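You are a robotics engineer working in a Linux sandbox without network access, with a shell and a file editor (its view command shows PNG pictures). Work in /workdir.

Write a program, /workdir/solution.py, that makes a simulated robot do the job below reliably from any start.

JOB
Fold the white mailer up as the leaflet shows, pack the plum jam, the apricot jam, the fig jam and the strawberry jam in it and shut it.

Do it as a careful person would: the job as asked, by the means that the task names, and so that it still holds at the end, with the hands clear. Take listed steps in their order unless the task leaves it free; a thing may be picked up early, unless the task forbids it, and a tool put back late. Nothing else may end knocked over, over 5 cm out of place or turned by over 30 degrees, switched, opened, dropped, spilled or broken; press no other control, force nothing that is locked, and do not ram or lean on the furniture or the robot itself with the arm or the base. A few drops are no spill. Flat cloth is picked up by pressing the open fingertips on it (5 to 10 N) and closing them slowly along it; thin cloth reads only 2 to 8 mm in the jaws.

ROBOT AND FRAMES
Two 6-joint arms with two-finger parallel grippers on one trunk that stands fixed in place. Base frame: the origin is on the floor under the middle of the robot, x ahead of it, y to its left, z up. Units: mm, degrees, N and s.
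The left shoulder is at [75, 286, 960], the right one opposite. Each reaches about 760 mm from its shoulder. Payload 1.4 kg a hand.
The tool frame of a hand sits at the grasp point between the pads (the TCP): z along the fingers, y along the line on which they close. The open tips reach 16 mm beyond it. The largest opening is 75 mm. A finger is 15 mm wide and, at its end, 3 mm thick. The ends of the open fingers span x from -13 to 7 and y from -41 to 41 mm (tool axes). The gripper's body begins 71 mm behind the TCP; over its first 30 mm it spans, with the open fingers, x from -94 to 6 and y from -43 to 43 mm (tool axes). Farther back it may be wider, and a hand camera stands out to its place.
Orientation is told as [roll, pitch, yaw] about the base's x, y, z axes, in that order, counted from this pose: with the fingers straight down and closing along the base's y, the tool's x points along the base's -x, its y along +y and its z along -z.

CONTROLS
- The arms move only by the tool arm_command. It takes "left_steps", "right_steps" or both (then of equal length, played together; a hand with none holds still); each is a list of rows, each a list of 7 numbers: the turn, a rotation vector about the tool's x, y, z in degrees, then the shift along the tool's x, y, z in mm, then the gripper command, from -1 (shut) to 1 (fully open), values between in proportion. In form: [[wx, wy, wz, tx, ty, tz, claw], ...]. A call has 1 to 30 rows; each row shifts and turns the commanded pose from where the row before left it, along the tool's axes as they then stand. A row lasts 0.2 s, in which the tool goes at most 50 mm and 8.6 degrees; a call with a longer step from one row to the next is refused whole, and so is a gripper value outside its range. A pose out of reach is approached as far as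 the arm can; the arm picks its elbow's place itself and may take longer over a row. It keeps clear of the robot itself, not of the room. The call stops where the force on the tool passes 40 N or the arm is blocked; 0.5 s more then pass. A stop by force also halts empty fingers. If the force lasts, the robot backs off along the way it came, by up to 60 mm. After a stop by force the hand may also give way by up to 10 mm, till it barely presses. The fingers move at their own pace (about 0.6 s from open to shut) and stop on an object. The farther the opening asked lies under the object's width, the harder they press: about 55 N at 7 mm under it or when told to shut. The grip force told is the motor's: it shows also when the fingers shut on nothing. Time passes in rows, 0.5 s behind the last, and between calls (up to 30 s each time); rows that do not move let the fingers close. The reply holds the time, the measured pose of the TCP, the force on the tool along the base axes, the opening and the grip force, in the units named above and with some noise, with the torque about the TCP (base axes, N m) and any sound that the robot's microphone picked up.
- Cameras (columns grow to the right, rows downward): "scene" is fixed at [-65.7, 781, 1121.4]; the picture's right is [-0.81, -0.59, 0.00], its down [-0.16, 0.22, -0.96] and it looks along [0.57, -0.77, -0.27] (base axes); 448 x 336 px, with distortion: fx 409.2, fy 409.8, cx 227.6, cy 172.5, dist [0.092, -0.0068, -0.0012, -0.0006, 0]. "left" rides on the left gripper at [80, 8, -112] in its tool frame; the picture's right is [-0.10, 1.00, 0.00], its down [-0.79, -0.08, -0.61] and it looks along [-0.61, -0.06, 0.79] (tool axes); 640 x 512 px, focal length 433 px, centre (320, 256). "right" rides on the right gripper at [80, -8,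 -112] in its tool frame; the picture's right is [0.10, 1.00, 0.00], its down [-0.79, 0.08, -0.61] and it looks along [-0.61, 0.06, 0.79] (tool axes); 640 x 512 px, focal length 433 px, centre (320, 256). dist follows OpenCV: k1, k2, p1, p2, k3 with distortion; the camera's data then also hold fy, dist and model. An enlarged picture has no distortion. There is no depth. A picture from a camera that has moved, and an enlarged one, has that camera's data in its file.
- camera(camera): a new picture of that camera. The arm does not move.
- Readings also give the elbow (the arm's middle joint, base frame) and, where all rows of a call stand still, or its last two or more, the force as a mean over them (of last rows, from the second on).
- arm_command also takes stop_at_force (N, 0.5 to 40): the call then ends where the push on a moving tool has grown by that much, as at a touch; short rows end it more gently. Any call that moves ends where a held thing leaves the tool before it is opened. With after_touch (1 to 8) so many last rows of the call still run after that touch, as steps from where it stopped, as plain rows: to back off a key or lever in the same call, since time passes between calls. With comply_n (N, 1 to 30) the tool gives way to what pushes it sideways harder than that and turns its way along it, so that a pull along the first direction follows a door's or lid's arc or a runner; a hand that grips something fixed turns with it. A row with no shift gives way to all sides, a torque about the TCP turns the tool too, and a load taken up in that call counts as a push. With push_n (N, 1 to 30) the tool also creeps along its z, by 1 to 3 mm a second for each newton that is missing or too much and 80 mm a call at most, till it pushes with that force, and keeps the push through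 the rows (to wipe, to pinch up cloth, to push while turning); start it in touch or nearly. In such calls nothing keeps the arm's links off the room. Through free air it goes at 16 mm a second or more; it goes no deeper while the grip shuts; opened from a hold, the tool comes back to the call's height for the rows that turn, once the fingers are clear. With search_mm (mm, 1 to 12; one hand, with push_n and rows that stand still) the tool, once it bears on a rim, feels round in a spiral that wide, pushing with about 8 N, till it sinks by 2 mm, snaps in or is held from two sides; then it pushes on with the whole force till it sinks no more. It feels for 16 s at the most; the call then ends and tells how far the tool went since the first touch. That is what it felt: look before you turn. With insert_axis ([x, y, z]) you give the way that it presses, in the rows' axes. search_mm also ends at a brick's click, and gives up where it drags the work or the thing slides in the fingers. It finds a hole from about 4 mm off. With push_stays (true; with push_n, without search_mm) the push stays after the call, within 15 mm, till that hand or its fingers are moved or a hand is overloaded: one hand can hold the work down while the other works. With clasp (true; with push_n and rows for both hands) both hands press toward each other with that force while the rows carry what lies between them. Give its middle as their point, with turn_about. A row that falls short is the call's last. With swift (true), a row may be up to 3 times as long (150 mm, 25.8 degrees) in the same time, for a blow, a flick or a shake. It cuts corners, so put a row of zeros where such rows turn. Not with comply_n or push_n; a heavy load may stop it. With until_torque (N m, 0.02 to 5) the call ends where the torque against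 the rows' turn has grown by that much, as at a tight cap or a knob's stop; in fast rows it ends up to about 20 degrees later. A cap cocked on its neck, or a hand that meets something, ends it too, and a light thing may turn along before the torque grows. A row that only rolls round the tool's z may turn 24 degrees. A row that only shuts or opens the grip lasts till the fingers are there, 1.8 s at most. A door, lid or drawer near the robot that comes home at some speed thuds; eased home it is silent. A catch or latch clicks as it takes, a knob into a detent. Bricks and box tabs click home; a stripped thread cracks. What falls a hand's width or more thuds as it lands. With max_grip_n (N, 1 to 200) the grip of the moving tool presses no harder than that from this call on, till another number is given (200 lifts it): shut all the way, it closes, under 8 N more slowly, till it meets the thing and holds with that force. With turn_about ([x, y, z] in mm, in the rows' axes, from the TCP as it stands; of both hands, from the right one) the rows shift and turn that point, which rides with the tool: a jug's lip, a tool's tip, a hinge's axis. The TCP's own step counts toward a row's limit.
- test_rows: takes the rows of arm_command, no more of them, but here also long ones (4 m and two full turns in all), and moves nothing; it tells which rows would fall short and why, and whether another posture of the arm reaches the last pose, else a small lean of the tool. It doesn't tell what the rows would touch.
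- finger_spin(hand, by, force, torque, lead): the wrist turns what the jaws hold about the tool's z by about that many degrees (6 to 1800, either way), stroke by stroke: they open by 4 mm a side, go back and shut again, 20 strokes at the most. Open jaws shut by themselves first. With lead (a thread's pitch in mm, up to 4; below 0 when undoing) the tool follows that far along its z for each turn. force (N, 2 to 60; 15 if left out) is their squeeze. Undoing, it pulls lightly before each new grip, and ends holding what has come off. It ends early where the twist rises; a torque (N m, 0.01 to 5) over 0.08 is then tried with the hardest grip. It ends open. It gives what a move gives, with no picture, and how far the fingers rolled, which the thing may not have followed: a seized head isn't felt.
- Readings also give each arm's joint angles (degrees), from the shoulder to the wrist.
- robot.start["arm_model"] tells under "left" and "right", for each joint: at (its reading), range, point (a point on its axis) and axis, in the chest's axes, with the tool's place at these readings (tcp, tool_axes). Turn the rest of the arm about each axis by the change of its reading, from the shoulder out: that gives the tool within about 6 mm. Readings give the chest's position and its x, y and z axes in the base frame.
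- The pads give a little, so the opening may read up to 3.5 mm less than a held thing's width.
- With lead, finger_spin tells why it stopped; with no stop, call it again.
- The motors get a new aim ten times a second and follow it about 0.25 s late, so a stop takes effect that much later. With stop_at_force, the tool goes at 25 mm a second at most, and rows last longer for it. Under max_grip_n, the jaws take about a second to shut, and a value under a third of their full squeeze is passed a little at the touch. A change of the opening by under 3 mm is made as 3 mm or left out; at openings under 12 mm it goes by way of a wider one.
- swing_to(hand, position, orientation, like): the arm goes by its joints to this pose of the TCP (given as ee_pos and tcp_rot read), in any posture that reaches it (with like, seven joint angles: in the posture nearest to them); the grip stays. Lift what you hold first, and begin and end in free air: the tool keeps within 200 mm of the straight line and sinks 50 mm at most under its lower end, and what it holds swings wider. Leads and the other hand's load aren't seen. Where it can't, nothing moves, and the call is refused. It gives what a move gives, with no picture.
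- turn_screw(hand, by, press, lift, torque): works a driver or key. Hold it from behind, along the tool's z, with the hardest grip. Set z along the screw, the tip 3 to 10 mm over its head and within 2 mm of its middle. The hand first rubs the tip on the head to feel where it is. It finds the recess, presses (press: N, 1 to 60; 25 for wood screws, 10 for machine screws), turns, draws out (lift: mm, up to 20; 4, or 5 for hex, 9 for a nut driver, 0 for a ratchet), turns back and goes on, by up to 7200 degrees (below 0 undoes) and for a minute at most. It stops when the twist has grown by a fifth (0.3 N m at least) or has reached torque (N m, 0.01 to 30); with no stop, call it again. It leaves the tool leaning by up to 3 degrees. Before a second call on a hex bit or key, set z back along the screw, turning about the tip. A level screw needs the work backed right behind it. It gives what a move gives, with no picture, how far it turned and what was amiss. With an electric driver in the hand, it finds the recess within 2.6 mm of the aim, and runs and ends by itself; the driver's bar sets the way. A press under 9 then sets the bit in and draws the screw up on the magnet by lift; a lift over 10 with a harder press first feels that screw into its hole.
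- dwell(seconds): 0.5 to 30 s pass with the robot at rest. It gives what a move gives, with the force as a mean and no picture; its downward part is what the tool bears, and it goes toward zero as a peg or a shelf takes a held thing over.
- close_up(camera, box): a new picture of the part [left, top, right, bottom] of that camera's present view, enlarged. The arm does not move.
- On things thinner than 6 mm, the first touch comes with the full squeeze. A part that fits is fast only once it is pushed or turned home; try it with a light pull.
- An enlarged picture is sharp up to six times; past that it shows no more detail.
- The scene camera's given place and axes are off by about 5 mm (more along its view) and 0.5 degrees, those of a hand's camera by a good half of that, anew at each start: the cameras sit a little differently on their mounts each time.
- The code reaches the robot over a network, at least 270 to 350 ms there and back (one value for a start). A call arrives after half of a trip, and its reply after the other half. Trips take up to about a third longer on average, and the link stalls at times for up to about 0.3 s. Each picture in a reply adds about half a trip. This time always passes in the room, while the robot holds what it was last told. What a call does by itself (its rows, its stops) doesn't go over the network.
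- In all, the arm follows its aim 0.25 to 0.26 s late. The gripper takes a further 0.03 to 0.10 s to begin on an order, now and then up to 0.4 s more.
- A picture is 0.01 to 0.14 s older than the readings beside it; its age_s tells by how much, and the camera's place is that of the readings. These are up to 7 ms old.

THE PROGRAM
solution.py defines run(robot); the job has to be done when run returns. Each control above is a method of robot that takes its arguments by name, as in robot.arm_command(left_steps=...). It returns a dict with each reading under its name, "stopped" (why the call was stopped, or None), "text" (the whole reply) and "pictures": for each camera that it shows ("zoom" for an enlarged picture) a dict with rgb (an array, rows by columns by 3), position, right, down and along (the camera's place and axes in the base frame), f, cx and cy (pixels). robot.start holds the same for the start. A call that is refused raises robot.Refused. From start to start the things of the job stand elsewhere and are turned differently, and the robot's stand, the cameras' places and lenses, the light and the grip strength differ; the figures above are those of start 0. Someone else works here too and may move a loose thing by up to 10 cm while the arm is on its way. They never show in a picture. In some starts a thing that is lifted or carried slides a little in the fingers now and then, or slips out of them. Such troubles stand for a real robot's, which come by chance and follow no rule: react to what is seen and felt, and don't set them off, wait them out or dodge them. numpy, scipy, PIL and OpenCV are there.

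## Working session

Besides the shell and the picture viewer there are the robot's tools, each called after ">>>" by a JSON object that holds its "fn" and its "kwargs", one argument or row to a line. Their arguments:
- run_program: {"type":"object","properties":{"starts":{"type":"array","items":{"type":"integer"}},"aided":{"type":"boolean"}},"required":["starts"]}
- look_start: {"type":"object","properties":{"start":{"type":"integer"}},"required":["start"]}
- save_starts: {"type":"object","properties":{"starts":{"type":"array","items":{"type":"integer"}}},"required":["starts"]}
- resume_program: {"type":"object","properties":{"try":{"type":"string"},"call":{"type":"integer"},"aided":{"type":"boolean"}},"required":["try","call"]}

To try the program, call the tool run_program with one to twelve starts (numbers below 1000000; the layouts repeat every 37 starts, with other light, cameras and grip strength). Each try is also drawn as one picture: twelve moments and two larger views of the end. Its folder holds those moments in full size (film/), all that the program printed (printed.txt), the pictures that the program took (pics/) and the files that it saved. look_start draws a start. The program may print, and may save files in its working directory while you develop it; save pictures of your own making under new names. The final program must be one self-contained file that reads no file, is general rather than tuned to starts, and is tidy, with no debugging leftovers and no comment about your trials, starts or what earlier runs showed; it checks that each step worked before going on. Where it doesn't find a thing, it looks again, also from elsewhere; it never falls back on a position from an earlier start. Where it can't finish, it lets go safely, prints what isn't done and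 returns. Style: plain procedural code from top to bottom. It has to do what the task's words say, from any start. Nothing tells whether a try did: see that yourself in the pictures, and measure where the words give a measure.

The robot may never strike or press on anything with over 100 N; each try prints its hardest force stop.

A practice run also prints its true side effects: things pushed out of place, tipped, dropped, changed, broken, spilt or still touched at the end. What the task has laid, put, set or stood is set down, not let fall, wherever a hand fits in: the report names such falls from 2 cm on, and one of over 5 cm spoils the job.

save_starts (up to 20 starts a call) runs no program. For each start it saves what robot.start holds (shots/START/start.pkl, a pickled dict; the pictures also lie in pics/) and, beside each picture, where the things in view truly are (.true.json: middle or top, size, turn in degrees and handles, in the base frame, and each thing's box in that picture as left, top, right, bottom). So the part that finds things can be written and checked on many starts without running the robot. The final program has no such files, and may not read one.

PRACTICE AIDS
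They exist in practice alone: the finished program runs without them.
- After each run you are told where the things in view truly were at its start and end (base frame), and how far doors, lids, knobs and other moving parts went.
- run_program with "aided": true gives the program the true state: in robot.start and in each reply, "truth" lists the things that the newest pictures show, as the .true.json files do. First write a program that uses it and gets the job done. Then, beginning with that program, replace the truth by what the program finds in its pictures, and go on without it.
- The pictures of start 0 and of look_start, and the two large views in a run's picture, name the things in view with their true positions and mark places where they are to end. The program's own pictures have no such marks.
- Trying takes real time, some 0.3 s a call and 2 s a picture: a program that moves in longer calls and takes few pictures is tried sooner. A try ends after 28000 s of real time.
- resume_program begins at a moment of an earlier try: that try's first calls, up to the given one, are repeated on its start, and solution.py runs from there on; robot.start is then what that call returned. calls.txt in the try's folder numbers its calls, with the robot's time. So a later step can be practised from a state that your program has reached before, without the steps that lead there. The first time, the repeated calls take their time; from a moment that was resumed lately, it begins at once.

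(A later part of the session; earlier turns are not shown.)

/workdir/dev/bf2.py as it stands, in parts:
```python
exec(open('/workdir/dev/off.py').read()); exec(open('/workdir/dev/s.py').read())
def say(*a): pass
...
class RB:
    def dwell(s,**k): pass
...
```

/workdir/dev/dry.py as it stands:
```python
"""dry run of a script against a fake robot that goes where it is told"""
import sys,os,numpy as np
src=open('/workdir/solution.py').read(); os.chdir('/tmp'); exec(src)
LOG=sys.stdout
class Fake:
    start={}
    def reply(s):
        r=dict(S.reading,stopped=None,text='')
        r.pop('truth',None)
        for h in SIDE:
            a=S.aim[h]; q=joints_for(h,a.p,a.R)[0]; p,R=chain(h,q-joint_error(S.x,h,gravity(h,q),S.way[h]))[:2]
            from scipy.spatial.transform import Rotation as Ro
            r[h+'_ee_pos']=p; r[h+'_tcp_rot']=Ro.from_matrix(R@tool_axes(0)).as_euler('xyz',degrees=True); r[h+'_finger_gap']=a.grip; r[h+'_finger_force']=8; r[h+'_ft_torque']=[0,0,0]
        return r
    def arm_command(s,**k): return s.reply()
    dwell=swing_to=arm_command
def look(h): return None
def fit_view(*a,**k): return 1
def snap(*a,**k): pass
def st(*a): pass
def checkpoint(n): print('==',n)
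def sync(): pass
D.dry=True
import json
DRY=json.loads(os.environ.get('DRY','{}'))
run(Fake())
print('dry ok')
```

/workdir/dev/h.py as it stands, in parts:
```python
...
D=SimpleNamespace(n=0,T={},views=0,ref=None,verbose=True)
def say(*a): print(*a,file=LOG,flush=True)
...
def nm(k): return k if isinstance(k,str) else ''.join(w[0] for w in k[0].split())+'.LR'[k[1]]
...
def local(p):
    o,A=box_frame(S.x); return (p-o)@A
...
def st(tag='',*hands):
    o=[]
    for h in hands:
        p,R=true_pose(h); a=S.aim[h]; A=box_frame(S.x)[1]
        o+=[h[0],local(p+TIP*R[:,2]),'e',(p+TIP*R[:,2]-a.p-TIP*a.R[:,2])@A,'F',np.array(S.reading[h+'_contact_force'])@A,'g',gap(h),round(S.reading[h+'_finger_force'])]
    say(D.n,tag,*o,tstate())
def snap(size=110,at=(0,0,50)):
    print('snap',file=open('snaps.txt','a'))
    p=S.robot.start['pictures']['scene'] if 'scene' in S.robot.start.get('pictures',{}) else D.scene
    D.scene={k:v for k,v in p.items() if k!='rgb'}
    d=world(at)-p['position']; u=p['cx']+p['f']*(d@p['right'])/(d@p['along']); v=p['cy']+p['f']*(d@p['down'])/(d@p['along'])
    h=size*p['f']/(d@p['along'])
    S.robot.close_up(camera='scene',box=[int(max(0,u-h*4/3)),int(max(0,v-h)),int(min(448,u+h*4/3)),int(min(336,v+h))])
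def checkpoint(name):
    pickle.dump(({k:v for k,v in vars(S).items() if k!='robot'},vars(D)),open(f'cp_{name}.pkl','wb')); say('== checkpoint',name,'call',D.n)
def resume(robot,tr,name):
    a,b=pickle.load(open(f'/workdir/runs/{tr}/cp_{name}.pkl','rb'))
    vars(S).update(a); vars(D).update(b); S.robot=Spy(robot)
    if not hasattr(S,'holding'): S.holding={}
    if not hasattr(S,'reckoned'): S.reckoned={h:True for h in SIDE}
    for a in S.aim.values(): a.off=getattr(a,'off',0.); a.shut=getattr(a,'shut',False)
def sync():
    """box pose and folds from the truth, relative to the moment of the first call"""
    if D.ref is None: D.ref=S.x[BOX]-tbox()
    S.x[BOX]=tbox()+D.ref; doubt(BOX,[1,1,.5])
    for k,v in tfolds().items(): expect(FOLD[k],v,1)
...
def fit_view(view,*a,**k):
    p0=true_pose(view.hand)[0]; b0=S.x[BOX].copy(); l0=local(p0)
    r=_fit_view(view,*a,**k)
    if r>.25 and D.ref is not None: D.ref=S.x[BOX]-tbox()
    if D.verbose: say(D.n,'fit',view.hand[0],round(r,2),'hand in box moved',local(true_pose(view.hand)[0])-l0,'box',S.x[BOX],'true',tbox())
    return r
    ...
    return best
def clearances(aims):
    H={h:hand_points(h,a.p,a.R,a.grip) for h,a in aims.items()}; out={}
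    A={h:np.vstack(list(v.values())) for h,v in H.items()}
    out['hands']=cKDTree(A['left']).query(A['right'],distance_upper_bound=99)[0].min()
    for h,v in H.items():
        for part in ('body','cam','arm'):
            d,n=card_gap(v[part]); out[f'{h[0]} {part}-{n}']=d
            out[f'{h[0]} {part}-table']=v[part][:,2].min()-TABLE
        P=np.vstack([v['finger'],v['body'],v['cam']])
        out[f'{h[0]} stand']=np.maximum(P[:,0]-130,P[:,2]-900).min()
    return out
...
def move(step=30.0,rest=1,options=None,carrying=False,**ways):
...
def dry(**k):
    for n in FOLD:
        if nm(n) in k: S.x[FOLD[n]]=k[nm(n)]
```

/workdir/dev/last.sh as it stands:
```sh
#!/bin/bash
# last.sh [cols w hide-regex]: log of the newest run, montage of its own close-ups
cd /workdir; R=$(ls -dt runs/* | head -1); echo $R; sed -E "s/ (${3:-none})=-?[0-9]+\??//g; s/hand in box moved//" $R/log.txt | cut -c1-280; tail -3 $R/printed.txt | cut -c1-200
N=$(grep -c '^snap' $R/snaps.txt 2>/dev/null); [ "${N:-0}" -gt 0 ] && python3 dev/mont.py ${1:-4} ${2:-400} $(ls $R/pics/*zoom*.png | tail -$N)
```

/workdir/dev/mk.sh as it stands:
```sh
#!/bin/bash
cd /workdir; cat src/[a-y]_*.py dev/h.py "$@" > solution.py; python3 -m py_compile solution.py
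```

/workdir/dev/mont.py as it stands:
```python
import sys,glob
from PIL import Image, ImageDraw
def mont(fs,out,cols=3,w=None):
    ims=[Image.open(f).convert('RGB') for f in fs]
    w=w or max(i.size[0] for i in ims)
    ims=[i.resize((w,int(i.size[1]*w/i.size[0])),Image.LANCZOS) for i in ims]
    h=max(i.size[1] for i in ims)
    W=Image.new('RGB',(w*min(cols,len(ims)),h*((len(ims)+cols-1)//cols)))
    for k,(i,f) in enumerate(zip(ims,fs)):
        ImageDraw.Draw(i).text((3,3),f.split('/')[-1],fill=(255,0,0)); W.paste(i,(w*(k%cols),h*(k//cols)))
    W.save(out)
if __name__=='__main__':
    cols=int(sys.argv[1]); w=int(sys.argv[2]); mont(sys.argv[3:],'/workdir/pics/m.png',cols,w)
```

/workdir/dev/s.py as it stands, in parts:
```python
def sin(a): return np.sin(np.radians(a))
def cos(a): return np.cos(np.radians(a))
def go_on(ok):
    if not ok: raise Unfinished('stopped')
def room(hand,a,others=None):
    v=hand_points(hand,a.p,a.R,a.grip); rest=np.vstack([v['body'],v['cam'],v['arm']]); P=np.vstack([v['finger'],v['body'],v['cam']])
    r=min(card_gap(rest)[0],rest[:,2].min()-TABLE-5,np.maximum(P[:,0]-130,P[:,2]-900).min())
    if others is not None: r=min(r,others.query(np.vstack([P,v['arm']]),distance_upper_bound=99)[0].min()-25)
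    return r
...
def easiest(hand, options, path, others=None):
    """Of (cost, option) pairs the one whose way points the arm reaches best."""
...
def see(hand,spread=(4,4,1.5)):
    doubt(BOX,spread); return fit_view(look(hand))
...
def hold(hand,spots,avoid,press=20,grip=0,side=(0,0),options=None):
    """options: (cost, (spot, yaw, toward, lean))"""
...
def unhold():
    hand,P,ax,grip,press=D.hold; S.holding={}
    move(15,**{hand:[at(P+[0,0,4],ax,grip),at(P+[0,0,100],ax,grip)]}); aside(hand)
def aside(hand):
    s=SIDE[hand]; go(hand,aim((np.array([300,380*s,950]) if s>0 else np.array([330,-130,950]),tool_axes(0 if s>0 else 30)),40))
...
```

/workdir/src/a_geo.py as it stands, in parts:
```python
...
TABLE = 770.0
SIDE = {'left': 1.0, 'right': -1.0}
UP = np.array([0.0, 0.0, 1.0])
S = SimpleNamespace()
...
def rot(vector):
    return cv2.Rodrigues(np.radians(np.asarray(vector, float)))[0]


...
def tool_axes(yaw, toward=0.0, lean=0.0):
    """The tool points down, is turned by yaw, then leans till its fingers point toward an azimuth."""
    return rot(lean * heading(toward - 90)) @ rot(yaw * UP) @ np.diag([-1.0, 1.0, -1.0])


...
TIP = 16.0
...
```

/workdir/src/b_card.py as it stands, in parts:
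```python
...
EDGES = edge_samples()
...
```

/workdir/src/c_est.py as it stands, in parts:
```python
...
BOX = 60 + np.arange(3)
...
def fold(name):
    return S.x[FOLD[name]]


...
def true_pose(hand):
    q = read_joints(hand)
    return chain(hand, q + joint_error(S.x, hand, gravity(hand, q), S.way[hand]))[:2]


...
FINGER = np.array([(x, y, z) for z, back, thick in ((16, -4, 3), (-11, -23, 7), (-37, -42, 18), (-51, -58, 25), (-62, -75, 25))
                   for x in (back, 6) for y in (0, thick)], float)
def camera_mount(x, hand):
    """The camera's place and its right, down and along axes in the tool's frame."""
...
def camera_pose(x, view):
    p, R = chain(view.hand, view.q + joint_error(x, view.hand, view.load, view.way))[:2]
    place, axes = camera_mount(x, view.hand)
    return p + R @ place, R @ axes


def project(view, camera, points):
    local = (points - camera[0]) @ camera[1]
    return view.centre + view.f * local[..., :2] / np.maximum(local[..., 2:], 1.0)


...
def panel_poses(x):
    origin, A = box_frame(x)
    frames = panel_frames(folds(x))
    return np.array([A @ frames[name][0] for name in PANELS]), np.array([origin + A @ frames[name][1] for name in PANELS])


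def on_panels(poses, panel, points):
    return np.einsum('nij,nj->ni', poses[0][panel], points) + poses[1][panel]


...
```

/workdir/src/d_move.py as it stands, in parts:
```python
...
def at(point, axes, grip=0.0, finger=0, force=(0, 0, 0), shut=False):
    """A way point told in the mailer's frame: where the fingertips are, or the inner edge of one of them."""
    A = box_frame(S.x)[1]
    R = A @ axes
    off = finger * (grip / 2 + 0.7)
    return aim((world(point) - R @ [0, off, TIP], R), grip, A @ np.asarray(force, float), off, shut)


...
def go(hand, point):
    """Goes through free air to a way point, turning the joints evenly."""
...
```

View /workdir/pics/m.png

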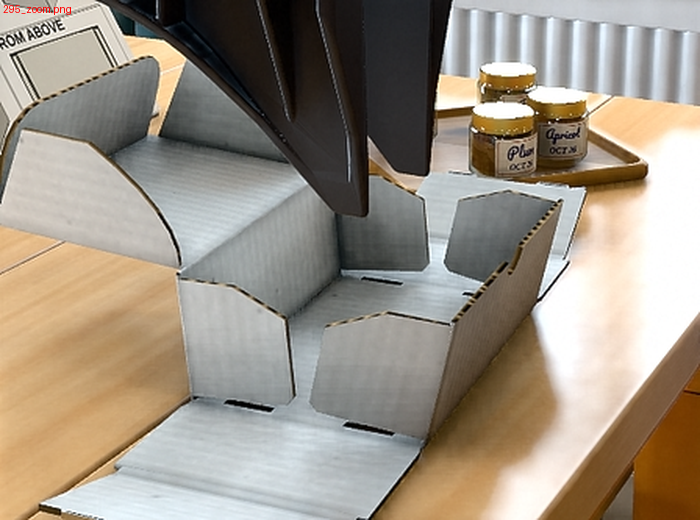

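```bash
cd /workdir && python3 - <<'EOF'
s=open('dev/s.py').read()
s=s.replace("    if others is not None: r=min","    r=min(r,obstacle_gap(np.vstack([P,v['arm']])))\n    if others is not None: r=min")
s+='''
def roll_plan(hand):
    s=SIDE[hand]
    def point(o,v,z,g,lean,F=(0,0),finger=-1,shut=False):
        flip,slant,u=o
        axes=rot([-s*lean,0,0])@rot([0,-slant,0])@tool_axes(90-90*flip)
        return at([u,s*v,z+4*abs(sin(slant))*(z<10)],axes,g,int(finger*s*flip),[0,s*F[0],F[1]],shut)
    options=[(abs(sl-15*f)/5+abs(u)/10,(f,sl,u)) for f in (1,-1) for sl in range(-35,36,5) for u in (-20,-10,0,10)]
    keys=lambda o:[point(o,228,4,0,50),point(o,195,4,0,50),point(o,92,100,0,50),point(o,56,80,50,40),point(o,52,52,42,18),point(o,80,28,10,0),point(o,70,100,30,0)]
    o=easiest(hand,options,keys)
    return (lambda *a,**k: point(o,*a,**k)),keys(o)
def roll(hand):
    s=SIDE[hand]; other='right' if s>0 else 'left'
    aside(hand); A,keys=roll_plan(hand)
    hold(other,[(-8,-70*s),(-8,-45*s)] if fold(('outer',int(-s)))<45 else [(-8,-55*s),(-8,-35*s)],keys[2:],22,0)
    go(hand,A(170,110,60,35)); see(hand)
    go_on(move(15,**{hand:[A(228,40,0,50),A(230,8,0,50),A(226,3,0,50,(0,-2)),A(193,3,0,50,(0,-2))]})); st('under',hand)
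    go_on(move(12,**{hand:[A(88.2+100*cos(a),100*sin(a),0,50,(-sin(a)*(1+a/30),cos(a)*(1+a/30))) for a in (10,20,30,45,60,75,88)]})); st('up',hand)
    for part in ([(70,90,40,48,(-4,-2)),(56,80,50,40,(-3,-5))],[(50,68,48,30,(-3,-8)),(52,52,42,18,(-3,-8))],[(60,38,33,10,(-3,-6)),(70,30,21,5,(-3,-3))]):
        go_on(move(8,**{hand:[A(*k) for k in part]})); st(part[-1][:2],hand)
    snap(100)
    go_on(move(8,4,**{hand:[A(80,28,9.5,0,(-3,0),shut=True)]})); st('pinch',hand)
    go_on(move(8,2,**{hand:[A(80,28,9.5,0,(-10,0),shut=True)]})); st('push',hand)
    move(10,**{hand:[A(80,28,9.5,0),A(70,28,30,0),A(70,28,30,0),A(70,100,30,0)]}); dry(**{nm((k,int(s))):90 for k in ('outer','top','inner')}); sync(); st('off')
    aside(hand); unhold()
'''
open('dev/s.py','w').write(s)
s=open('dev/h.py').read()
s=s.replace("def clearances(aims):","""def obstacle_gap(P):
    r=99
    for n,t in D.T.items():
        if n.endswith(' jam') and 'goal' not in n and abs(local(np.array(t['centre']))[1])>100: r=min(r,np.maximum(np.linalg.norm(P[:,:2]-t['centre'][:2],axis=1)-23,P[:,2]-822).min()-8)
        if n=='jam tray': r=min(r,np.maximum(np.abs((P-t['centre'])@rot(t['yaw']*UP))[:,:2].max(axis=1)-90,P[:,2]-783).min())
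    return r
def clearances(aims):""")
s=s.replace("        out[f'{h[0]} stand']","        out[f'{h[0]} tray']=obstacle_gap(P)\n        out[f'{h[0]} stand']")
open('dev/h.py','w').write(s)
EOF
cat > dev/e8.py <<'EOF'
def run(robot):
    resume(robot,'047_start35','ears'); sync()
    try:
        roll('left'); snap(130); checkpoint('rollL')
        roll('right'); snap(130); checkpoint('rolls')
    except Unfinished as e: say('UNFINISHED',e)
EOF
dev/mk.sh dev/s.py dev/e8.py && time python3 dev/dry.py
```

```text
   easiest (1, 15, 0) margin 37 room 11
   easiest ((-8, -70.0), 12, 42, 20) margin 31 room 21
== rollL
   easiest (1, 35, -20) margin 38 room -22
   easiest ((-8, 55.0), 10, -20, 10) margin 42 room 9
   near 256 {'l body-wL': 0}
   near 258 {'r tray': -26}
   near 259 {'r tray': -16}
== rolls
dry ok
real	0m5.012s
user	0m4.984s
sys	0m0.092s
```

```bash
cd /workdir && cat > dev/e8.py <<'EOF'
def run(robot):
    resume(robot,'047_start35','ears'); sync()
    try:
        roll('left'); snap(130); checkpoint('rollL')
    except Unfinished as e: say('UNFINISHED',e)
EOF
dev/mk.sh dev/s.py dev/e8.py
```

```text
(no output)
```

>>> {"fn": "resume_program", "kwargs": {
  "try": "047_start35",
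  "call": 238,
  "aided": true
}}

```text
start 35: the program ran to its end; ended at 749 s after 6 calls; force stops 1, the hardest at 40 N; side effects: jam box is still touched; picture: runs/048_start35/film.png
truly, at the start (base frame, mm): white mailer middle [388.0, 149.0, 771.0], turned -86.0 degrees; plum jam middle [497.0, -108.0, 799.0], turned -120.0 degrees; white mailer inside top [392.0, 149.0, 773.0], turned -86.0 degrees; apricot jam middle [443.0, -167.0, 799.0], turned -144.0 degrees; fig jam middle [502.0, -221.0, 799.0], turned -120.0 degrees; strawberry jam middle [556.0, -162.0, 799.0], turned -144.0 degrees; white mailer front wall middle [300.0, 142.0, 771.0], turned to 0.0 degrees (shut 90.0, open 0.0); white mailer right front ear middle [309.0, 32.0, 771.0], turned to -0.0 degrees (shut 90.0, open 0.0); white mailer right inner wall middle [402.0, -40.0, 771.0], turned to 0.0 degrees (shut 90.0, open 0.0); white mailer right wall top middle [400.0, -6.0, 771.0], turned to 0.0 degrees (shut 90.0, open 0.0); white mailer right outer wall middle [397.0, 29.0, 771.0], turned to -0.0 degrees (shut 90.0, open 0.0); jam tray middle [499.0, -164.0, 776.0], turned -132.0 degrees; white mailer left front ear middle [293.0, 252.0, 771.0], turned to -0.0 degrees (shut 90.0, open 0.0); white mailer left outer wall middle [379.0, 268.0, 771.0], turned to -0.0 degrees (shut 90.0, open 0.0); white mailer back wall middle [477.0, 155.0, 771.0], turned to -0.0 degrees (shut 90.0, open 0.0); white mailer right back ear middle [484.0, 45.0, 771.0], turned to 0.0 degrees (shut 90.0, open 0.0)
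truly, at the end (base frame, mm): white mailer middle [403.0, 158.0, 771.0], turned -88.0 degrees; plum jam middle [461.0, -115.0, 799.0], turned -120.0 degrees; apricot jam middle [443.0, -167.0, 799.0], turned -144.0 degrees; fig jam middle [502.0, -221.0, 799.0], turned -120.0 degrees; strawberry jam middle [556.0, -162.0, 799.0], turned -144.0 degrees; white mailer right back ear middle [444.0, 67.0, 805.0], turned to 74.3 degrees (shut 90.0, open 0.0); white mailer left inner wall middle [398.0, 345.0, 785.0], turned to 22.4 degrees (shut 90.0, open 0.0); white mailer right front ear middle [370.0, 73.0, 805.0], turned to 90.7 degrees (shut 90.0, open 0.0); white mailer right outer wall middle [407.0, 38.0, 772.0], turned to 0.0 degrees (shut 90.0, open 0.0); white mailer left wall top middle [399.0, 313.0, 772.0], turned to 1.2 degrees (shut 90.0, open 0.0); white mailer right wall top middle [408.0, 3.0, 772.0], turned to 0.0 degrees (shut 90.0, open 0.0); white mailer back wall middle [466.0, 160.0, 803.0], turned to 81.2 degrees (shut 90.0, open 0.0); white mailer front wall middle [342.0, 156.0, 802.0], turned to 82.4 degrees (shut 90.0, open 0.0); white mailer left outer wall middle [400.0, 278.0, 772.0], turned to 0.4 degrees (shut 90.0, open 0.0); white mailer right inner wall middle [409.0, -29.0, 783.0], turned to 20.9 degrees (shut 90.0, open 0.0); white mailer right lid wing middle [528.0, 85.0, 859.0], turned to 91.6 degrees (shut 90.0, open 0.0)
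truly, parts that move: white mailer front wall turns from 90 (shut) to 0 (open) degrees: 0 at the start, 0 to 90.2 on the way, 82.4 at the end; white mailer right front ear turns from 90 (shut) to 0 (open) degrees: -0 at the start, -6.1 to 165.4 on the way, 90.7 at the end; white mailer right inner wall turns from 90 (shut) to 0 (open) degrees: 0 at the start, 0 to 21 on the way, 20.9 at the end; white mailer right wall top turns from 90 (shut) to 0 (open) degrees: 0 at the start, 0 to 0 on the way, 0 at the end; white mailer right outer wall turns from 90 (shut) to 0 (open) degrees: -0 at the start, -0 to 0.6 on the way, 0 at the end; white mailer left front ear turns from 90 (shut) to 0 (open) degrees: -0 at the start, -0 to 93 on the way, 76.9 at the end; white mailer left outer wall turns from 90 (shut) to 0 (open) degrees: -0 at the start, -0 to 0.4 on the way, 0.4 at the end; white mailer back wall turns from 90 (shut) to 0 (open) degrees: -0 at the start, -0 to 90.4 on the way, 81.2 at the end
```

```bash
cd /workdir && dev/last.sh 2 600 'iR|wL|wR|tuck|feR|beR|lid'
```

```text
runs/048_start35
   easiest (1, 15, 0) margin 37 room 11
   easiest ((-8, -70.0), 12, 42, 20) margin 30 room 21
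241 hold r [-13.2 -75.1  -4.6] e [-5.2 -5.1 -7.4] F [-1.6 -0.3 22.6] g 0.0 34 front=82 feL=77? back=81 beL=89 iL=17? B[403. 158.   2.]
243 fit l 0.33  [ 0.4 -4.6  1.5] box [405.4 169.4   3.2] true [403. 158.   2.]
   !! 244 stopped in row 13 (left hand): the force on the tool passed its limit at 40 N (the readings are from after the stop); the commanded pose is now the measured one [-1.3, -1.1, 1.3] [0.2, -1.5, 8.8]
UNFINISHED stopped
```

View /workdir/pics/m.png

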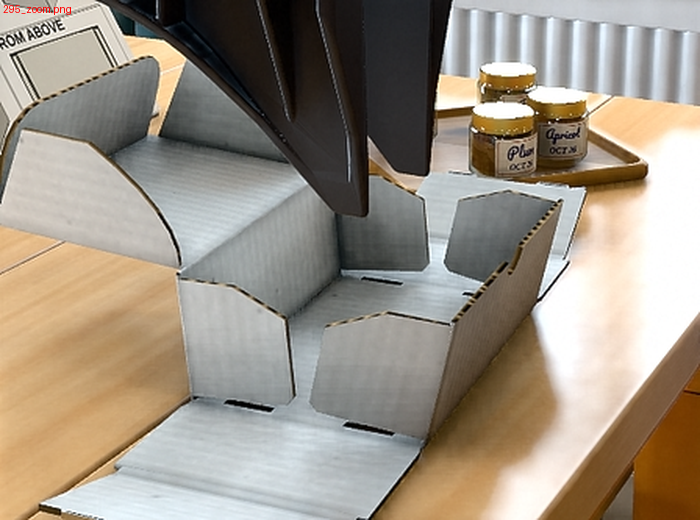

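```bash
cd /workdir && python3 - <<'EOF'
from PIL import Image
import glob
im=Image.open('runs/048_start35/film.png'); w,h=im.size
a=im.crop((0,600,w,h))
f=sorted(glob.glob('runs/048_start35/pics/*left.png'))[-1]; b=Image.open(f).resize((500,400))
o=Image.new('RGB',(w+500,400)); o.paste(a,(0,0)); o.paste(b,(w,0)); o.save('pics/m.png'); print(f)
EOF
cat > dev/vfit.py <<'EOF'
"""overlay of the model's edges on a saved view: vfit.py run call [call...]"""
import sys,pickle,glob
exec(''.join(open(f).read() for f in sorted(glob.glob('/workdir/src/[a-y]_*.py'))))
def load(run,n):
    d,x,P,tb,tf,T=pickle.load(open(f'/workdir/runs/{run}/v{int(n):03d}.pkl','rb'))
    S.x,S.P=x.copy(),P.copy(); v=SimpleNamespace(**d)
    logs=np.log(cv2.GaussianBlur(v.rgb.astype(np.float32),(0,0),0.7)+12); v.bright=logs.mean(axis=2); v.warm=logs[...,0]-logs[...,2]
    v.clear=np.ones(v.bright.shape,np.float32); v.clear[385:]=0
    for s in (1,-1):
        finger=project(v,camera_mount(S.x,v.hand),(FINGER+[0,v.gap/2,0])*[1,s,1])
        for k in range(0,len(FINGER)-4,4): cv2.fillConvexPoly(v.clear,cv2.convexHull(np.int32(finger[k:k+8])),0)
    v.clear=cv2.erode(v.clear,np.ones((15,15)),borderValue=0)
    return v,tb,tf,T
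def draw(v,col=(255,0,0),im=None):
    im=v.rgb.copy() if im is None else im
    cam,poses=camera_pose(S.x,v),panel_poses(S.x); pn=EDGES[:,0].astype(int)
    for p in project(v,cam,on_panels(poses,pn,np.c_[EDGES[:,1:3],np.zeros(len(EDGES))])):
        if np.abs(p).max()<2000: cv2.circle(im,(int(round(p[0])),int(round(p[1]))),1,col,-1)
    return im
if __name__=='__main__':
    ims=[]
    for n in sys.argv[2:]:
        v,tb,tf,T=load(sys.argv[1],n); r=fit_view(v); print(n,r,S.x[BOX],tb); ims.append(draw(v)[:420])
    cv2.imwrite('/workdir/pics/v.png',np.hstack(ims)[...,::-1])
EOF
python3 dev/vfit.py 048_start35 243
```

```text
runs/048_start35/pics/302_left.png
243 0.33035714285714285 [405.35298334 169.40113538   3.22439831] [403. 158.   2.]
```

View /workdir/pics/m.png

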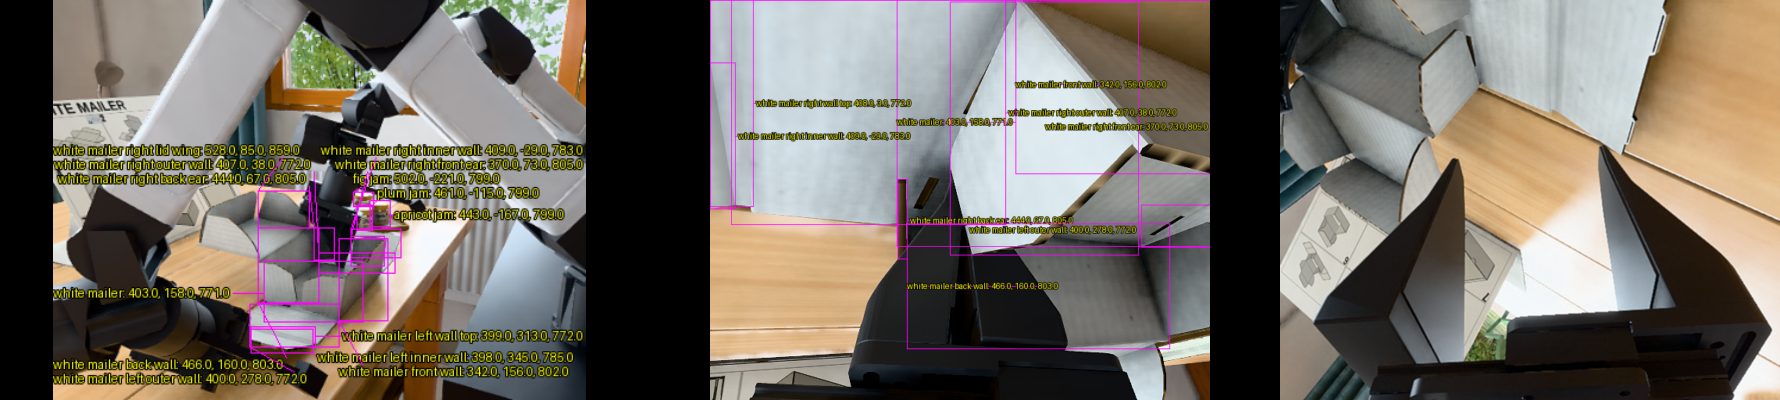

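View /workdir/pics/v.png

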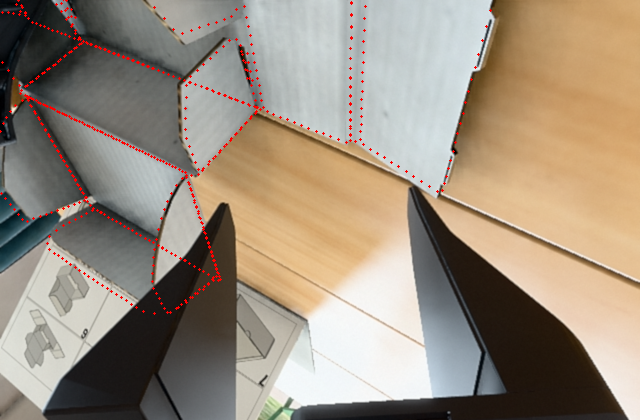

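```bash
cd /workdir && python3 - <<'EOF'
s=open('dev/s.py').read()
old=s[s.index("    go_on(move(15,**{hand:[A(228,40,0,50)"):s.index("    go_on(move(12,**{hand:[A(88.2+100")]
new='''    go_on(move(15,2,**{hand:[A(228,40,0,50),A(232,12,0,50),A(232,3,0,50),A(232,0,0,50,(0,-5))]})); st('touch',hand)
    p,R=true_pose(hand); z=(p+TIP*R[:,2])[2]-TABLE
    go_on(move(12,**{hand:[A(232,z+10,0,50),A(215,z+6,0,50),A(195,z+7,0,50)]})); st('under',hand)
'''
s=s.replace(old,new).replace("for a in (10,20,30,45,60,75,88)","for a in (12,20,30,45,60,75,88)")
open('dev/s.py','w').write(s)
EOF
dev/mk.sh dev/s.py dev/e8.py; python3 dev/dry.py
```

```text
   easiest (1, 15, 0) margin 37 room 11
   easiest ((-8, -70.0), 12, 42, 20) margin 31 room 21
== rollL
dry ok
```

>>> {"fn": "resume_program", "kwargs": {
  "try": "047_start35",
  "call": 238,
  "aided": true
}}

```text
start 35: the program ran to its end; ended at 787 s after 22 calls; force stops 0; side effects: none; picture: runs/049_start35/film.png
truly, at the start (base frame, mm): white mailer middle [388.0, 149.0, 771.0], turned -86.0 degrees; plum jam middle [497.0, -108.0, 799.0], turned -120.0 degrees; white mailer inside top [392.0, 149.0, 773.0], turned -86.0 degrees; apricot jam middle [443.0, -167.0, 799.0], turned -144.0 degrees; fig jam middle [502.0, -221.0, 799.0], turned -120.0 degrees; strawberry jam middle [556.0, -162.0, 799.0], turned -144.0 degrees; white mailer front wall middle [300.0, 142.0, 771.0], turned to 0.0 degrees (shut 90.0, open 0.0); white mailer right front ear middle [309.0, 32.0, 771.0], turned to -0.0 degrees (shut 90.0, open 0.0); white mailer right inner wall middle [402.0, -40.0, 771.0], turned to 0.0 degrees (shut 90.0, open 0.0); white mailer right wall top middle [400.0, -6.0, 771.0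], turned to 0.0 degrees (shut 90.0, open 0.0); white mailer right outer wall middle [397.0, 29.0, 771.0], turned to -0.0 degrees (shut 90.0, open 0.0); jam tray middle [499.0, -164.0, 776.0], turned -132.0 degrees; white mailer left front ear middle [293.0, 252.0, 771.0], turned to -0.0 degrees (shut 90.0, open 0.0); white mailer left outer wall middle [379.0, 268.0, 771.0], turned to -0.0 degrees (shut 90.0, open 0.0); white mailer back wall middle [477.0, 155.0, 771.0], turned to -0.0 degrees (shut 90.0, open 0.0); white mailer right back ear middle [484.0, 45.0, 771.0], turned to 0.0 degrees (shut 90.0, open 0.0)
truly, at the end (base frame, mm): white mailer middle [399.0, 159.0, 771.0], turned -90.0 degrees; plum jam middle [461.0, -115.0, 799.0], turned -120.0 degrees; white mailer inside top [403.0, 159.0, 773.0], turned -90.0 degrees; apricot jam middle [443.0, -167.0, 799.0], turned -144.0 degrees; fig jam middle [502.0, -221.0, 799.0], turned -120.0 degrees; strawberry jam middle [556.0, -162.0, 799.0], turned -144.0 degrees; white mailer left wall top middle [398.0, 287.0, 824.0], turned to 28.9 degrees (shut 90.0, open 0.0); white mailer left inner wall middle [398.0, 261.0, 842.0], turned to 71.0 degrees (shut 90.0, open 0.0); white mailer left front ear middle [361.0, 244.0, 805.0], turned to 88.1 degrees (shut 90.0, open 0.0); white mailer left outer wall middle [398.0, 267.0, 796.0], turned to 51.1 degrees (shut 90.0, open 0.0); white mailer right inner wall middle [400.0, -28.0, 783.0], turned to 20.9 degrees (shut 90.0, open 0.0); white mailer left back ear middle [435.0, 245.0, 805.0], turned to 88.1 degrees (shut 90.0, open 0.0); white mailer right wall top middle [399.0, 4.0, 772.0], turned to 0.0 degrees (shut 90.0, open 0.0); jam tray middle [499.0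, -164.0, 776.0], turned -132.0 degrees; white mailer right front ear middle [362.0, 75.0, 805.0], turned to 92.6 degrees (shut 90.0, open 0.0); white mailer right outer wall middle [399.0, 39.0, 772.0], turned to 0.1 degrees (shut 90.0, open 0.0)
truly, parts that move: white mailer front wall turns from 90 (shut) to 0 (open) degrees: 0 at the start, 0 to 83.2 on the way, 80.8 at the end; white mailer right front ear turns from 90 (shut) to 0 (open) degrees: -0 at the start, -0 to 94.3 on the way, 92.6 at the end; white mailer right inner wall turns from 90 (shut) to 0 (open) degrees: 0 at the start, 0 to 20.9 on the way, 20.9 at the end; white mailer right wall top turns from 90 (shut) to 0 (open) degrees: 0 at the start, 0 to 0 on the way, 0 at the end; white mailer right outer wall turns from 90 (shut) to 0 (open) degrees: -0 at the start, -0 to 0.3 on the way, 0.1 at the end; white mailer left front ear turns from 90 (shut) to 0 (open) degrees: -0 at the start, -0 to 90.8 on the way, 88.1 at the end; white mailer left outer wall turns from 90 (shut) to 0 (open) degrees: -0 at the start, -0 to 90.5 on the way, 51.1 at the end; white mailer back wall turns from 90 (shut) to 0 (open) degrees: -0 at the start, -0 to 84.8 on the way, 80.6 at the end
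```

```bash
cd /workdir && dev/last.sh 2 600 'iR|wL|wR|tuck|feR|beR|lid'
```

```text
runs/049_start35
   easiest (1, 15, 0) margin 37 room 11
   easiest ((-8, -70.0), 12, 42, 20) margin 30 room 21
241 hold r [-12.9 -74.6  -5.1] e [-4.9 -4.6 -7.9] F [-1.   0.3 22. ] g 0.0 34 front=83 feL=77? back=80 beL=89 iL=17? B[402. 158.   1.]
243 fit l 0.3  [ 2.7 -4.5  1.6] box [404.3 169.4   3.5] true [402. 158.   1.]
244 touch l [  0.8 233.5  -0.7] e [ 0.8  1.  -1.2] F [0.1 0.2 5.1] g 0.0 36 front=83 feL=77? back=80 beL=89? iL=17 B[402. 158.   1.]
245 under l [ -1.  196.1   4.8] e [-1.   0.6 -1.9] F [ 1.3  1.9 -1.7] g 0.0 37 front=83 feL=77? back=80 beL=89? iL=22 B[402. 158.   1.]
246 up l [ -4.9  86.8 102.6] e [-4.9 -5.4  3.2] F [ 1.1  1.9 -0.4] g 0.0 37 front=83? feL=86 oL=75 back=80 tL=7 beL=89 iL=34 B[402. 158.   1.]
247 (56, 80) l [-6.2 71.9 64.2] e [-6.2 -3.8  0.7] F [0.3 0.8 2.5] g 50.1 1 front=83? feL=91 oL=90 back=80 tL=14 beL=90 iL=57 B[402. 158.   1.]
248 (52, 52) l [-6.4 70.9 41.9] e [-6.4 -1.7 -3.4] F [0.5 0.1 1.7] g 43.1 0 front=83? feL=91 oL=89 back=80 tL=12 beL=90 iL=113 B[402. 158.   1.]
   !! 249 stopped in row 5 (left hand): the held thing left the tool; the commanded pose is now the measured one
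250 (70, 30) l [-4.2 74.8 28.9] e [-4.2 -6.4 -0.1] F [-2.   0.9  1.1] g 20.2 4 front=83? feL=90 oL=90 back=80 tL=36 beL=90 iL=124 B[402. 158.   1.]
252 pinch l [-4.1 81.1 27.9] e [-4.1 -4.4 -0.1] F [-2.9 -1.   0.6] g 8.4 46 front=83? feL=90 oL=90 back=81 tL=55 beL=90 iL=124 B[402. 158.   1.]
253 push l [-4.3 78.2 28.2] e [-4.3 -7.2  0.2] F [-1.5  3.3 -0.5] g 8.1 45 front=83? feL=90 oL=90 back=81 tL=57 beL=90 iL=122 B[402. 158.   2.]
254 off front=83? feL=88 oL=52 back=81 tL=29 beL=88 iL=71 B[402. 158.   2.]
== checkpoint rollL call 260
```

View /workdir/pics/m.png

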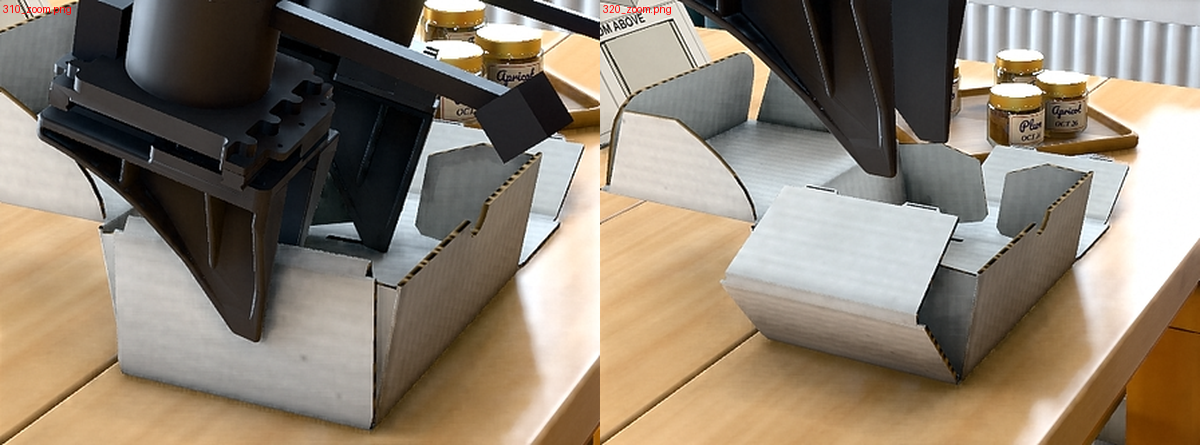

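```bash
cd /workdir && python3 - <<'EOF'
s=open('dev/s.py').read()
old=s[s.index("def roll_plan"):]
new='''def roll_plan(hand):
    s=SIDE[hand]
    def point(o,v,z,g,lean,F=(0,0),finger=-1,shut=False,slant=None,u=None):
        flip=o[0]; slant=o[1] if slant is None else slant*flip; u=o[2] if u is None else u*flip
        axes=rot([-s*lean,0,0])@rot([0,-slant,0])@tool_axes(90-90*flip)
        return at([u,s*v,z+4*abs(sin(slant))*(z<10)],axes,g,int(finger*s*flip),[0,s*F[0],F[1]],shut)
    options=[(abs(sl-15*f)/5+abs(u)/10,(f,sl,u)) for f in (1,) for sl in range(-35,36,5) for u in (-20,-10,0,10)]
    keys=lambda o:[point(o,228,4,0,50),point(o,195,4,0,50),point(o,92,100,0,50),point(o,56,80,50,40),point(o,52,52,42,18),point(o,80,28,10,0),point(o,70,100,30,0)]
    o=easiest(hand,options,keys); D.o=o
    return (lambda *a,**k: point(o,*a,**k)),keys(o)
def roll_over(hand):
    s=SIDE[hand]; other='right' if s>0 else 'left'
    aside(hand); A,keys=roll_plan(hand)
    hold(other,[(-8,-70*s),(-8,-45*s)] if fold(('outer',int(-s)))<45 else [(-8,-55*s),(-8,-35*s)],keys[2:]+[A(80,14,10,0,slant=50,u=30)],18,0)
    go(hand,A(170,110,60,35)); see(hand)
    go_on(move(15,2,**{hand:[A(228,40,0,50),A(232,12,0,50),A(232,3,0,50),A(232,0,0,50,(0,-5))]})); st('touch',hand)
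    p,R=true_pose(hand); z=(p+TIP*R[:,2])[2]-TABLE
    go_on(move(12,**{hand:[A(232,z+10,0,50),A(215,z+6,0,50),A(195,z+7,0,50)]})); st('under',hand)
    go_on(move(12,**{hand:[A(88.2+100*cos(a),100*sin(a),0,50,(-sin(a),cos(a))) for a in (12,20,30,45,60,75,88)]})); st('up',hand)
    for part in ([(70,90,40,48,(-2,-1)),(56,80,50,40,(-2,-2))],[(50,68,48,30,(-2,-3))],[(52,52,42,18,(-2,-3))],[(60,38,33,10,(-2,-2))],[(70,30,21,5,(-2,-1))]):
        go_on(move(8,**{hand:[A(*k) for k in part]})); st(part[-1][:2],hand)
    return A
'''
s=s.replace(old,new)
open('dev/s.py','w').write(s)
EOF
cat > dev/e8.py <<'EOF'
def run(robot):
    resume(robot,'047_start35','ears'); sync(); hand='left'
    try:
        A=roll_over(hand); checkpoint('pre')
        S.robot.dwell(seconds=5); st('dwell',hand)
        for g in (16,12.5,9.5):
            go_on(move(8,4,**{hand:[A(85-g/2,22,g,0,(-2,0))]})); st(g,hand)
        S.robot.dwell(seconds=5); st('dwell',hand)
        go_on(move(8,2,**{hand:[A(78.5,30,13,0,slant=25,u=10),A(78.5,26,13,0,slant=50,u=30)]})); st('slant',hand); snap(100); checkpoint('slant')
        for z,F in ((18,0),(14,3),(12,10),(12,18),(12,26)):
            go_on(move(4,3,**{hand:[A(79.5,z,11,0,(0,-F),slant=50,u=30)]})); st((z,F),hand)
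        snap(100)
        go_on(move(4,3,**{hand:[A(79.5,12,9,0,(0,-26),slant=50,u=30,shut=True)]})); st('shut',hand)
        move(10,**{hand:[A(80,16,10,0,slant=50,u=30),A(70,26,30,0,slant=50,u=30),A(70,26,30,0,slant=50,u=30),A(70,100,30,0,slant=30,u=0)]}); st('off'); snap(100)
    except Unfinished as e: say('UNFINISHED',e)
EOF
dev/mk.sh dev/s.py dev/e8.py; python3 dev/dry.py
```

```text
   easiest (1, 15, 0) margin 37 room 11
   easiest ((-8, -70.0), 12, 42, 20) margin 31 room 21
== pre
== slant
   near 259 {'l body-feL': 0}
   near 260 {'l body-feL': 0}
   near 261 {'l body-feL': 0}
   near 262 {'l body-feL': -1}
   near 263 {'l body-feL': -1}
dry ok
```

>>> {"fn": "resume_program", "kwargs": {
  "try": "047_start35",
  "call": 238,
  "aided": true
}}

```text
start 35: the program ran to its end; ended at 806 s after 30 calls; force stops 1, the hardest at 43 N; side effects: jam box is still touched; jam box left inner is still touched; jam box right dust is still touched; jam box left roll is still touched; picture: runs/050_start35/film.png
truly, at the start (base frame, mm): white mailer middle [388.0, 149.0, 771.0], turned -86.0 degrees; plum jam middle [497.0, -108.0, 799.0], turned -120.0 degrees; white mailer inside top [392.0, 149.0, 773.0], turned -86.0 degrees; apricot jam middle [443.0, -167.0, 799.0], turned -144.0 degrees; fig jam middle [502.0, -221.0, 799.0], turned -120.0 degrees; strawberry jam middle [556.0, -162.0, 799.0], turned -144.0 degrees; white mailer front wall middle [300.0, 142.0, 771.0], turned to 0.0 degrees (shut 90.0, open 0.0); white mailer right front ear middle [309.0, 32.0, 771.0], turned to -0.0 degrees (shut 90.0, open 0.0); white mailer right inner wall middle [402.0, -40.0, 771.0], turned to 0.0 degrees (shut 90.0, open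 0.0); white mailer right wall top middle [400.0, -6.0, 771.0], turned to 0.0 degrees (shut 90.0, open 0.0); white mailer right outer wall middle [397.0, 29.0, 771.0], turned to -0.0 degrees (shut 90.0, open 0.0); jam tray middle [499.0, -164.0, 776.0], turned -132.0 degrees; white mailer left front ear middle [293.0, 252.0, 771.0], turned to -0.0 degrees (shut 90.0, open 0.0); white mailer left outer wall middle [379.0, 268.0, 771.0], turned to -0.0 degrees (shut 90.0, open 0.0); white mailer back wall middle [477.0, 155.0, 771.0], turned to -0.0 degrees (shut 90.0, open 0.0); white mailer right back ear middle [484.0, 45.0, 771.0], turned to 0.0 degrees (shut 90.0, open 0.0)
truly, at the end (base frame, mm): white mailer middle [406.0, 158.0, 771.0], turned -90.0 degrees; plum jam middle [461.0, -115.0, 799.0], turned -120.0 degrees; apricot jam middle [443.0, -167.0, 799.0], turned -144.0 degrees; white mailer left back ear middle [443.0, 243.0, 805.0], turned to 90.1 degrees (shut 90.0, open 0.0); white mailer left inner wall middle [407.0, 239.0, 806.0], turned to 109.4 degrees (shut 90.0, open 0.0); white mailer left outer wall middle [407.0, 246.0, 803.0], turned to 90.4 degrees (shut 90.0, open 0.0); white mailer left wall top middle [407.0, 243.0, 836.0], turned to 68.8 degrees (shut 90.0, open 0.0); white mailer right back ear middle [442.0, 66.0, 805.0], turned to 73.7 degrees (shut 90.0, open 0.0); white mailer right front ear middle [369.0, 74.0, 805.0], turned to 90.9 degrees (shut 90.0, open 0.0); white mailer right outer wall middle [405.0, 38.0, 772.0], turned to 0.7 degrees (shut 90.0, open 0.0); white mailer left front ear middle [371.0, 243.0, 805.0], turned to 90.1 degrees (shut 90.0, open 0.0); white mailer right wall top middle [405.0, 3.0, 772.0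], turned to 0.0 degrees (shut 90.0, open 0.0); white mailer back wall middle [468.0, 158.0, 803.0], turned to 82.6 degrees (shut 90.0, open 0.0); white mailer front wall middle [345.0, 159.0, 802.0], turned to 82.6 degrees (shut 90.0, open 0.0); white mailer right inner wall middle [405.0, -29.0, 784.0], turned to 20.9 degrees (shut 90.0, open 0.0); white mailer left lid wing middle [529.0, 237.0, 857.0], turned to 83.9 degrees (shut 90.0, open 0.0)
truly, parts that move: white mailer front wall turns from 90 (shut) to 0 (open) degrees: 0 at the start, 0 to 83 on the way, 82.6 at the end; white mailer right front ear turns from 90 (shut) to 0 (open) degrees: -0 at the start, -0 to 94.3 on the way, 90.9 at the end; white mailer right inner wall turns from 90 (shut) to 0 (open) degrees: 0 at the start, 0 to 20.9 on the way, 20.9 at the end; white mailer right wall top turns from 90 (shut) to 0 (open) degrees: 0 at the start, 0 to 0 on the way, 0 at the end; white mailer right outer wall turns from 90 (shut) to 0 (open) degrees: -0 at the start, -0 to 0.8 on the way, 0.7 at the end; white mailer left front ear turns from 90 (shut) to 0 (open) degrees: -0 at the start, -0 to 103 on the way, 90.1 at the end; white mailer left outer wall turns from 90 (shut) to 0 (open) degrees: -0 at the start, -0 to 92.4 on the way, 90.4 at the end; white mailer back wall turns from 90 (shut) to 0 (open) degrees: -0 at the start, -0 to 84.8 on the way, 82.6 at the end
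```

```bash
cd /workdir && dev/last.sh 3 520 'iR|wL|wR|tuck|feR|beR|lid'
```

```text
runs/050_start35
   easiest (1, 15, 0) margin 37 room 11
   easiest ((-8, -70.0), 12, 42, 20) margin 30 room 21
241 hold r [-12.2 -73.5  -3. ] e [-4.2 -3.5 -5.8] F [-0.1  0.8 20.1] g 0.0 34 front=83 feL=77? back=81 beL=89 iL=17? B[403. 159.   2.]
243 fit l 0.3  [ 1.9 -4.7  1.5] box [404.5 169.6   3.4] true [403. 159.   2.]
244 touch l [  0.2 232.7  -0.8] e [ 0.2  0.3 -1.3] F [-0.4 -0.8  4.2] g 0.0 36 front=83 feL=77? back=81 beL=89? iL=17 B[403. 159.   2.]
245 under l [ -0.2 196.2   4.4] e [-0.2  0.7 -2.3] F [ 1.5  1.5 -1.6] g 0.0 37 front=83 feL=77? back=81 beL=89? iL=22 B[403. 159.   2.]
246 up l [-3.  91.1 98.3] e [-3.  -1.  -1.1] F [ 0.5  1.7 -0.6] g 0.0 37 front=83? feL=86 oL=74 back=81 tL=7 beL=89 iL=34 B[403. 159.   1.]
247 (56, 80) l [-4.  71.4 65.8] e [-4.  -4.3  2.3] F [-0.1  2.2  1.9] g 50.1 0 front=83? feL=96 oL=91 back=81 tL=14 beL=97 iL=52 B[403. 159.   1.]
248 (50, 68) l [-4.2 68.1 55.3] e [-4.2 -3.3 -0.4] F [0.6 0.8 1.1] g 47.0 0 front=83? feL=103 oL=92 back=81 tL=16 beL=105 iL=77 B[403. 159.   1.]
249 (52, 52) l [-2.2 68.3 45.9] e [-2.2 -4.3  0.6] F [ 2.  -0.6  1.3] g 41.2 0 front=83? feL=93 oL=89 back=81 tL=14 beL=90 iL=104 B[403. 159.   1.]
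250 (60, 38) l [-0.5 71.4 35.4] e [-0.5 -5.6  0.4] F [-0.8 -0.3  2.6] g 33.6 1 front=83? feL=89 oL=89 back=81 tL=11 beL=90 iL=127 B[403. 159.   1.]
   !! 251 stopped in row 3 (left hand): the held thing left the tool; the commanded pose is now the measured one
252 (70, 30) l [ 0.3 75.4 30.3] e [ 0.3 -5.8  1.3] F [-0.2  0.8  2.9] g 21.0 2 front=83? feL=90 oL=90 back=81 tL=34 beL=90 iL=124 B[403. 159.   1.]
== checkpoint pre call 252
253 dwell l [ 0.3 75.4 30.3] e [ 0.3 -5.8  1.3] F [-0.2  0.8  2.9] g 21.0 2 front=83? feL=90 oL=90 back=81 tL=34 beL=90 iL=124 B[403. 159.   1.]
   !! 254 stopped in row 4 (left hand): the held thing left the tool; the commanded pose is now the measured one
255 16 l [ 1.4 78.5 23.8] e [ 1.4 -7.2  1.8] F [-2.4  0.   3.2] g 16.2 3 front=83? feL=90 oL=90 back=81 tL=47 beL=90 iL=122 B[403. 159.   1.]
   !! 256 stopped in row 3 (left hand): the held thing left the tool; the commanded pose is now the measured one
257 12.5 l [ 1.2 79.6 23.1] e [ 1.2 -6.1  1.1] F [-0.6  0.1  2. ] g 11.5 7 front=83? feL=90 oL=90 back=81 tL=54 beL=90 iL=122 B[403. 159.   1.]
   !! 258 stopped in row 3 (left hand): the held thing left the tool; the commanded pose is now the measured one
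   !! 259 stopped in row 3 (left hand): the held thing left the tool; the commanded pose is now the measured one
260 9.5 l [ 1.6 81.1 21.8] e [ 1.6 -4.6 -0.2] F [ 0.1 -0.2 -1.5] g 9.5 8 front=83? feL=90 oL=90 back=81 tL=58 beL=90 iL=121 B[403. 159.   2.]
261 dwell l [ 1.6 81.1 21.8] e [ 1.6 -4.6 -0.2] F [ 0.1 -0.2 -1.5] g 9.5 8 front=83? feL=90 oL=90 back=82 tL=59 beL=90 iL=120 B[402. 159.   2.]
262 slant l [24.6 81.2 21. ] e [-5.4 -4.5 -5. ] F [-1.  -1.6  1. ] g 11.5 2 front=83? feL=90 oL=90 back=82 tL=55 beL=90 iL=121 B[403. 159.   2.]
== checkpoint slant call 263
264 (18, 0) l [33.3 81.6 21.4] e [ 3.3 -4.1  3.4] F [-7.5 -0.3 14. ] g 11.2 1 front=83? feL=90 oL=90 back=82 tL=63 beL=90 iL=115 B[405. 158.   0.]
265 (14, 3) l [34.2 81.5 20.1] e [ 4.2 -4.2  6.1] F [-13.8   1.6  26.8] g 11.2 1 front=83? feL=90 oL=90 back=82 tL=68 beL=90 iL=110 B[406. 158.   0.]
   near 266 {'l body-feL': 0}
266 (12, 10) l [31.6 82.5 16. ] e [ 1.6 -3.2  4. ] F [-7.8  1.1 27.8] g 11.2 2 front=83? feL=90 oL=90 back=83 tL=69 beL=90 iL=109 B[406. 158.   0.]
   near 267 {'l body-feL': 0}
267 (12, 18) l [27.8 83.5 12.7] e [-2.2 -2.2  0.7] F [-7.   0.8 35.6] g 11.2 1 front=83? feL=90 oL=90 back=83 tL=69 beL=90 iL=109 B[406. 158.   0.]
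   near 268 {'l body-feL': 0}
   !! 268 stopped in row 2 (left hand): the force on the tool passed its limit at 43 N (the readings are from after the stop); the commanded pose is now the measured one [-10.2, 0.1, 19.8] [0.2, -0.6, 5.4]
UNFINISHED stopped
```

View /workdir/pics/m.png

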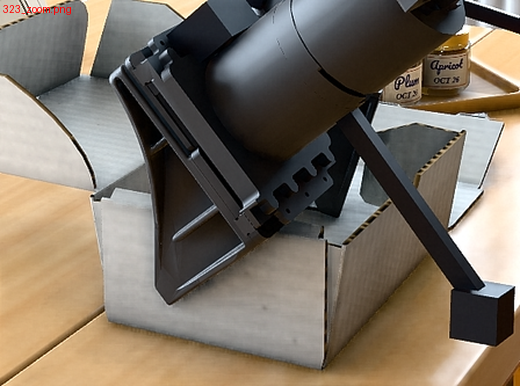

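```bash
cd /workdir && cat > dev/e8.py <<'EOF'
def run(robot):
    resume(robot,'050_start35','slant'); hand='left'; A,_=roll_plan(hand)
    try:
        for z,F in ((20,0),(16,6)):
            go_on(move(4,3,**{hand:[A(79.5,z,11,0,(0,-F),slant=50,u=30)]})); st((z,F),hand)
        for n in (10,20,40):
            go_on(move(4,5,dict(max_grip_n=n),**{hand:[A(80,16,9,0,(0,-6),slant=50,u=30,shut=True)]})); st(('shut',n),hand)
        snap(100)
        move(10,1,dict(max_grip_n=200),**{hand:[A(80,22,10,0,slant=50,u=30),A(70,26,30,0,slant=50,u=30),A(70,26,30,0,slant=50,u=30),A(70,100,30,0,slant=30,u=0)]}); st('off'); snap(100)
    except Unfinished as e: say('UNFINISHED',e)
EOF
dev/mk.sh dev/s.py dev/e8.py; python3 dev/dry.py
```

```text
   easiest (1, 15, 0) margin 34 room 11
dry ok
```

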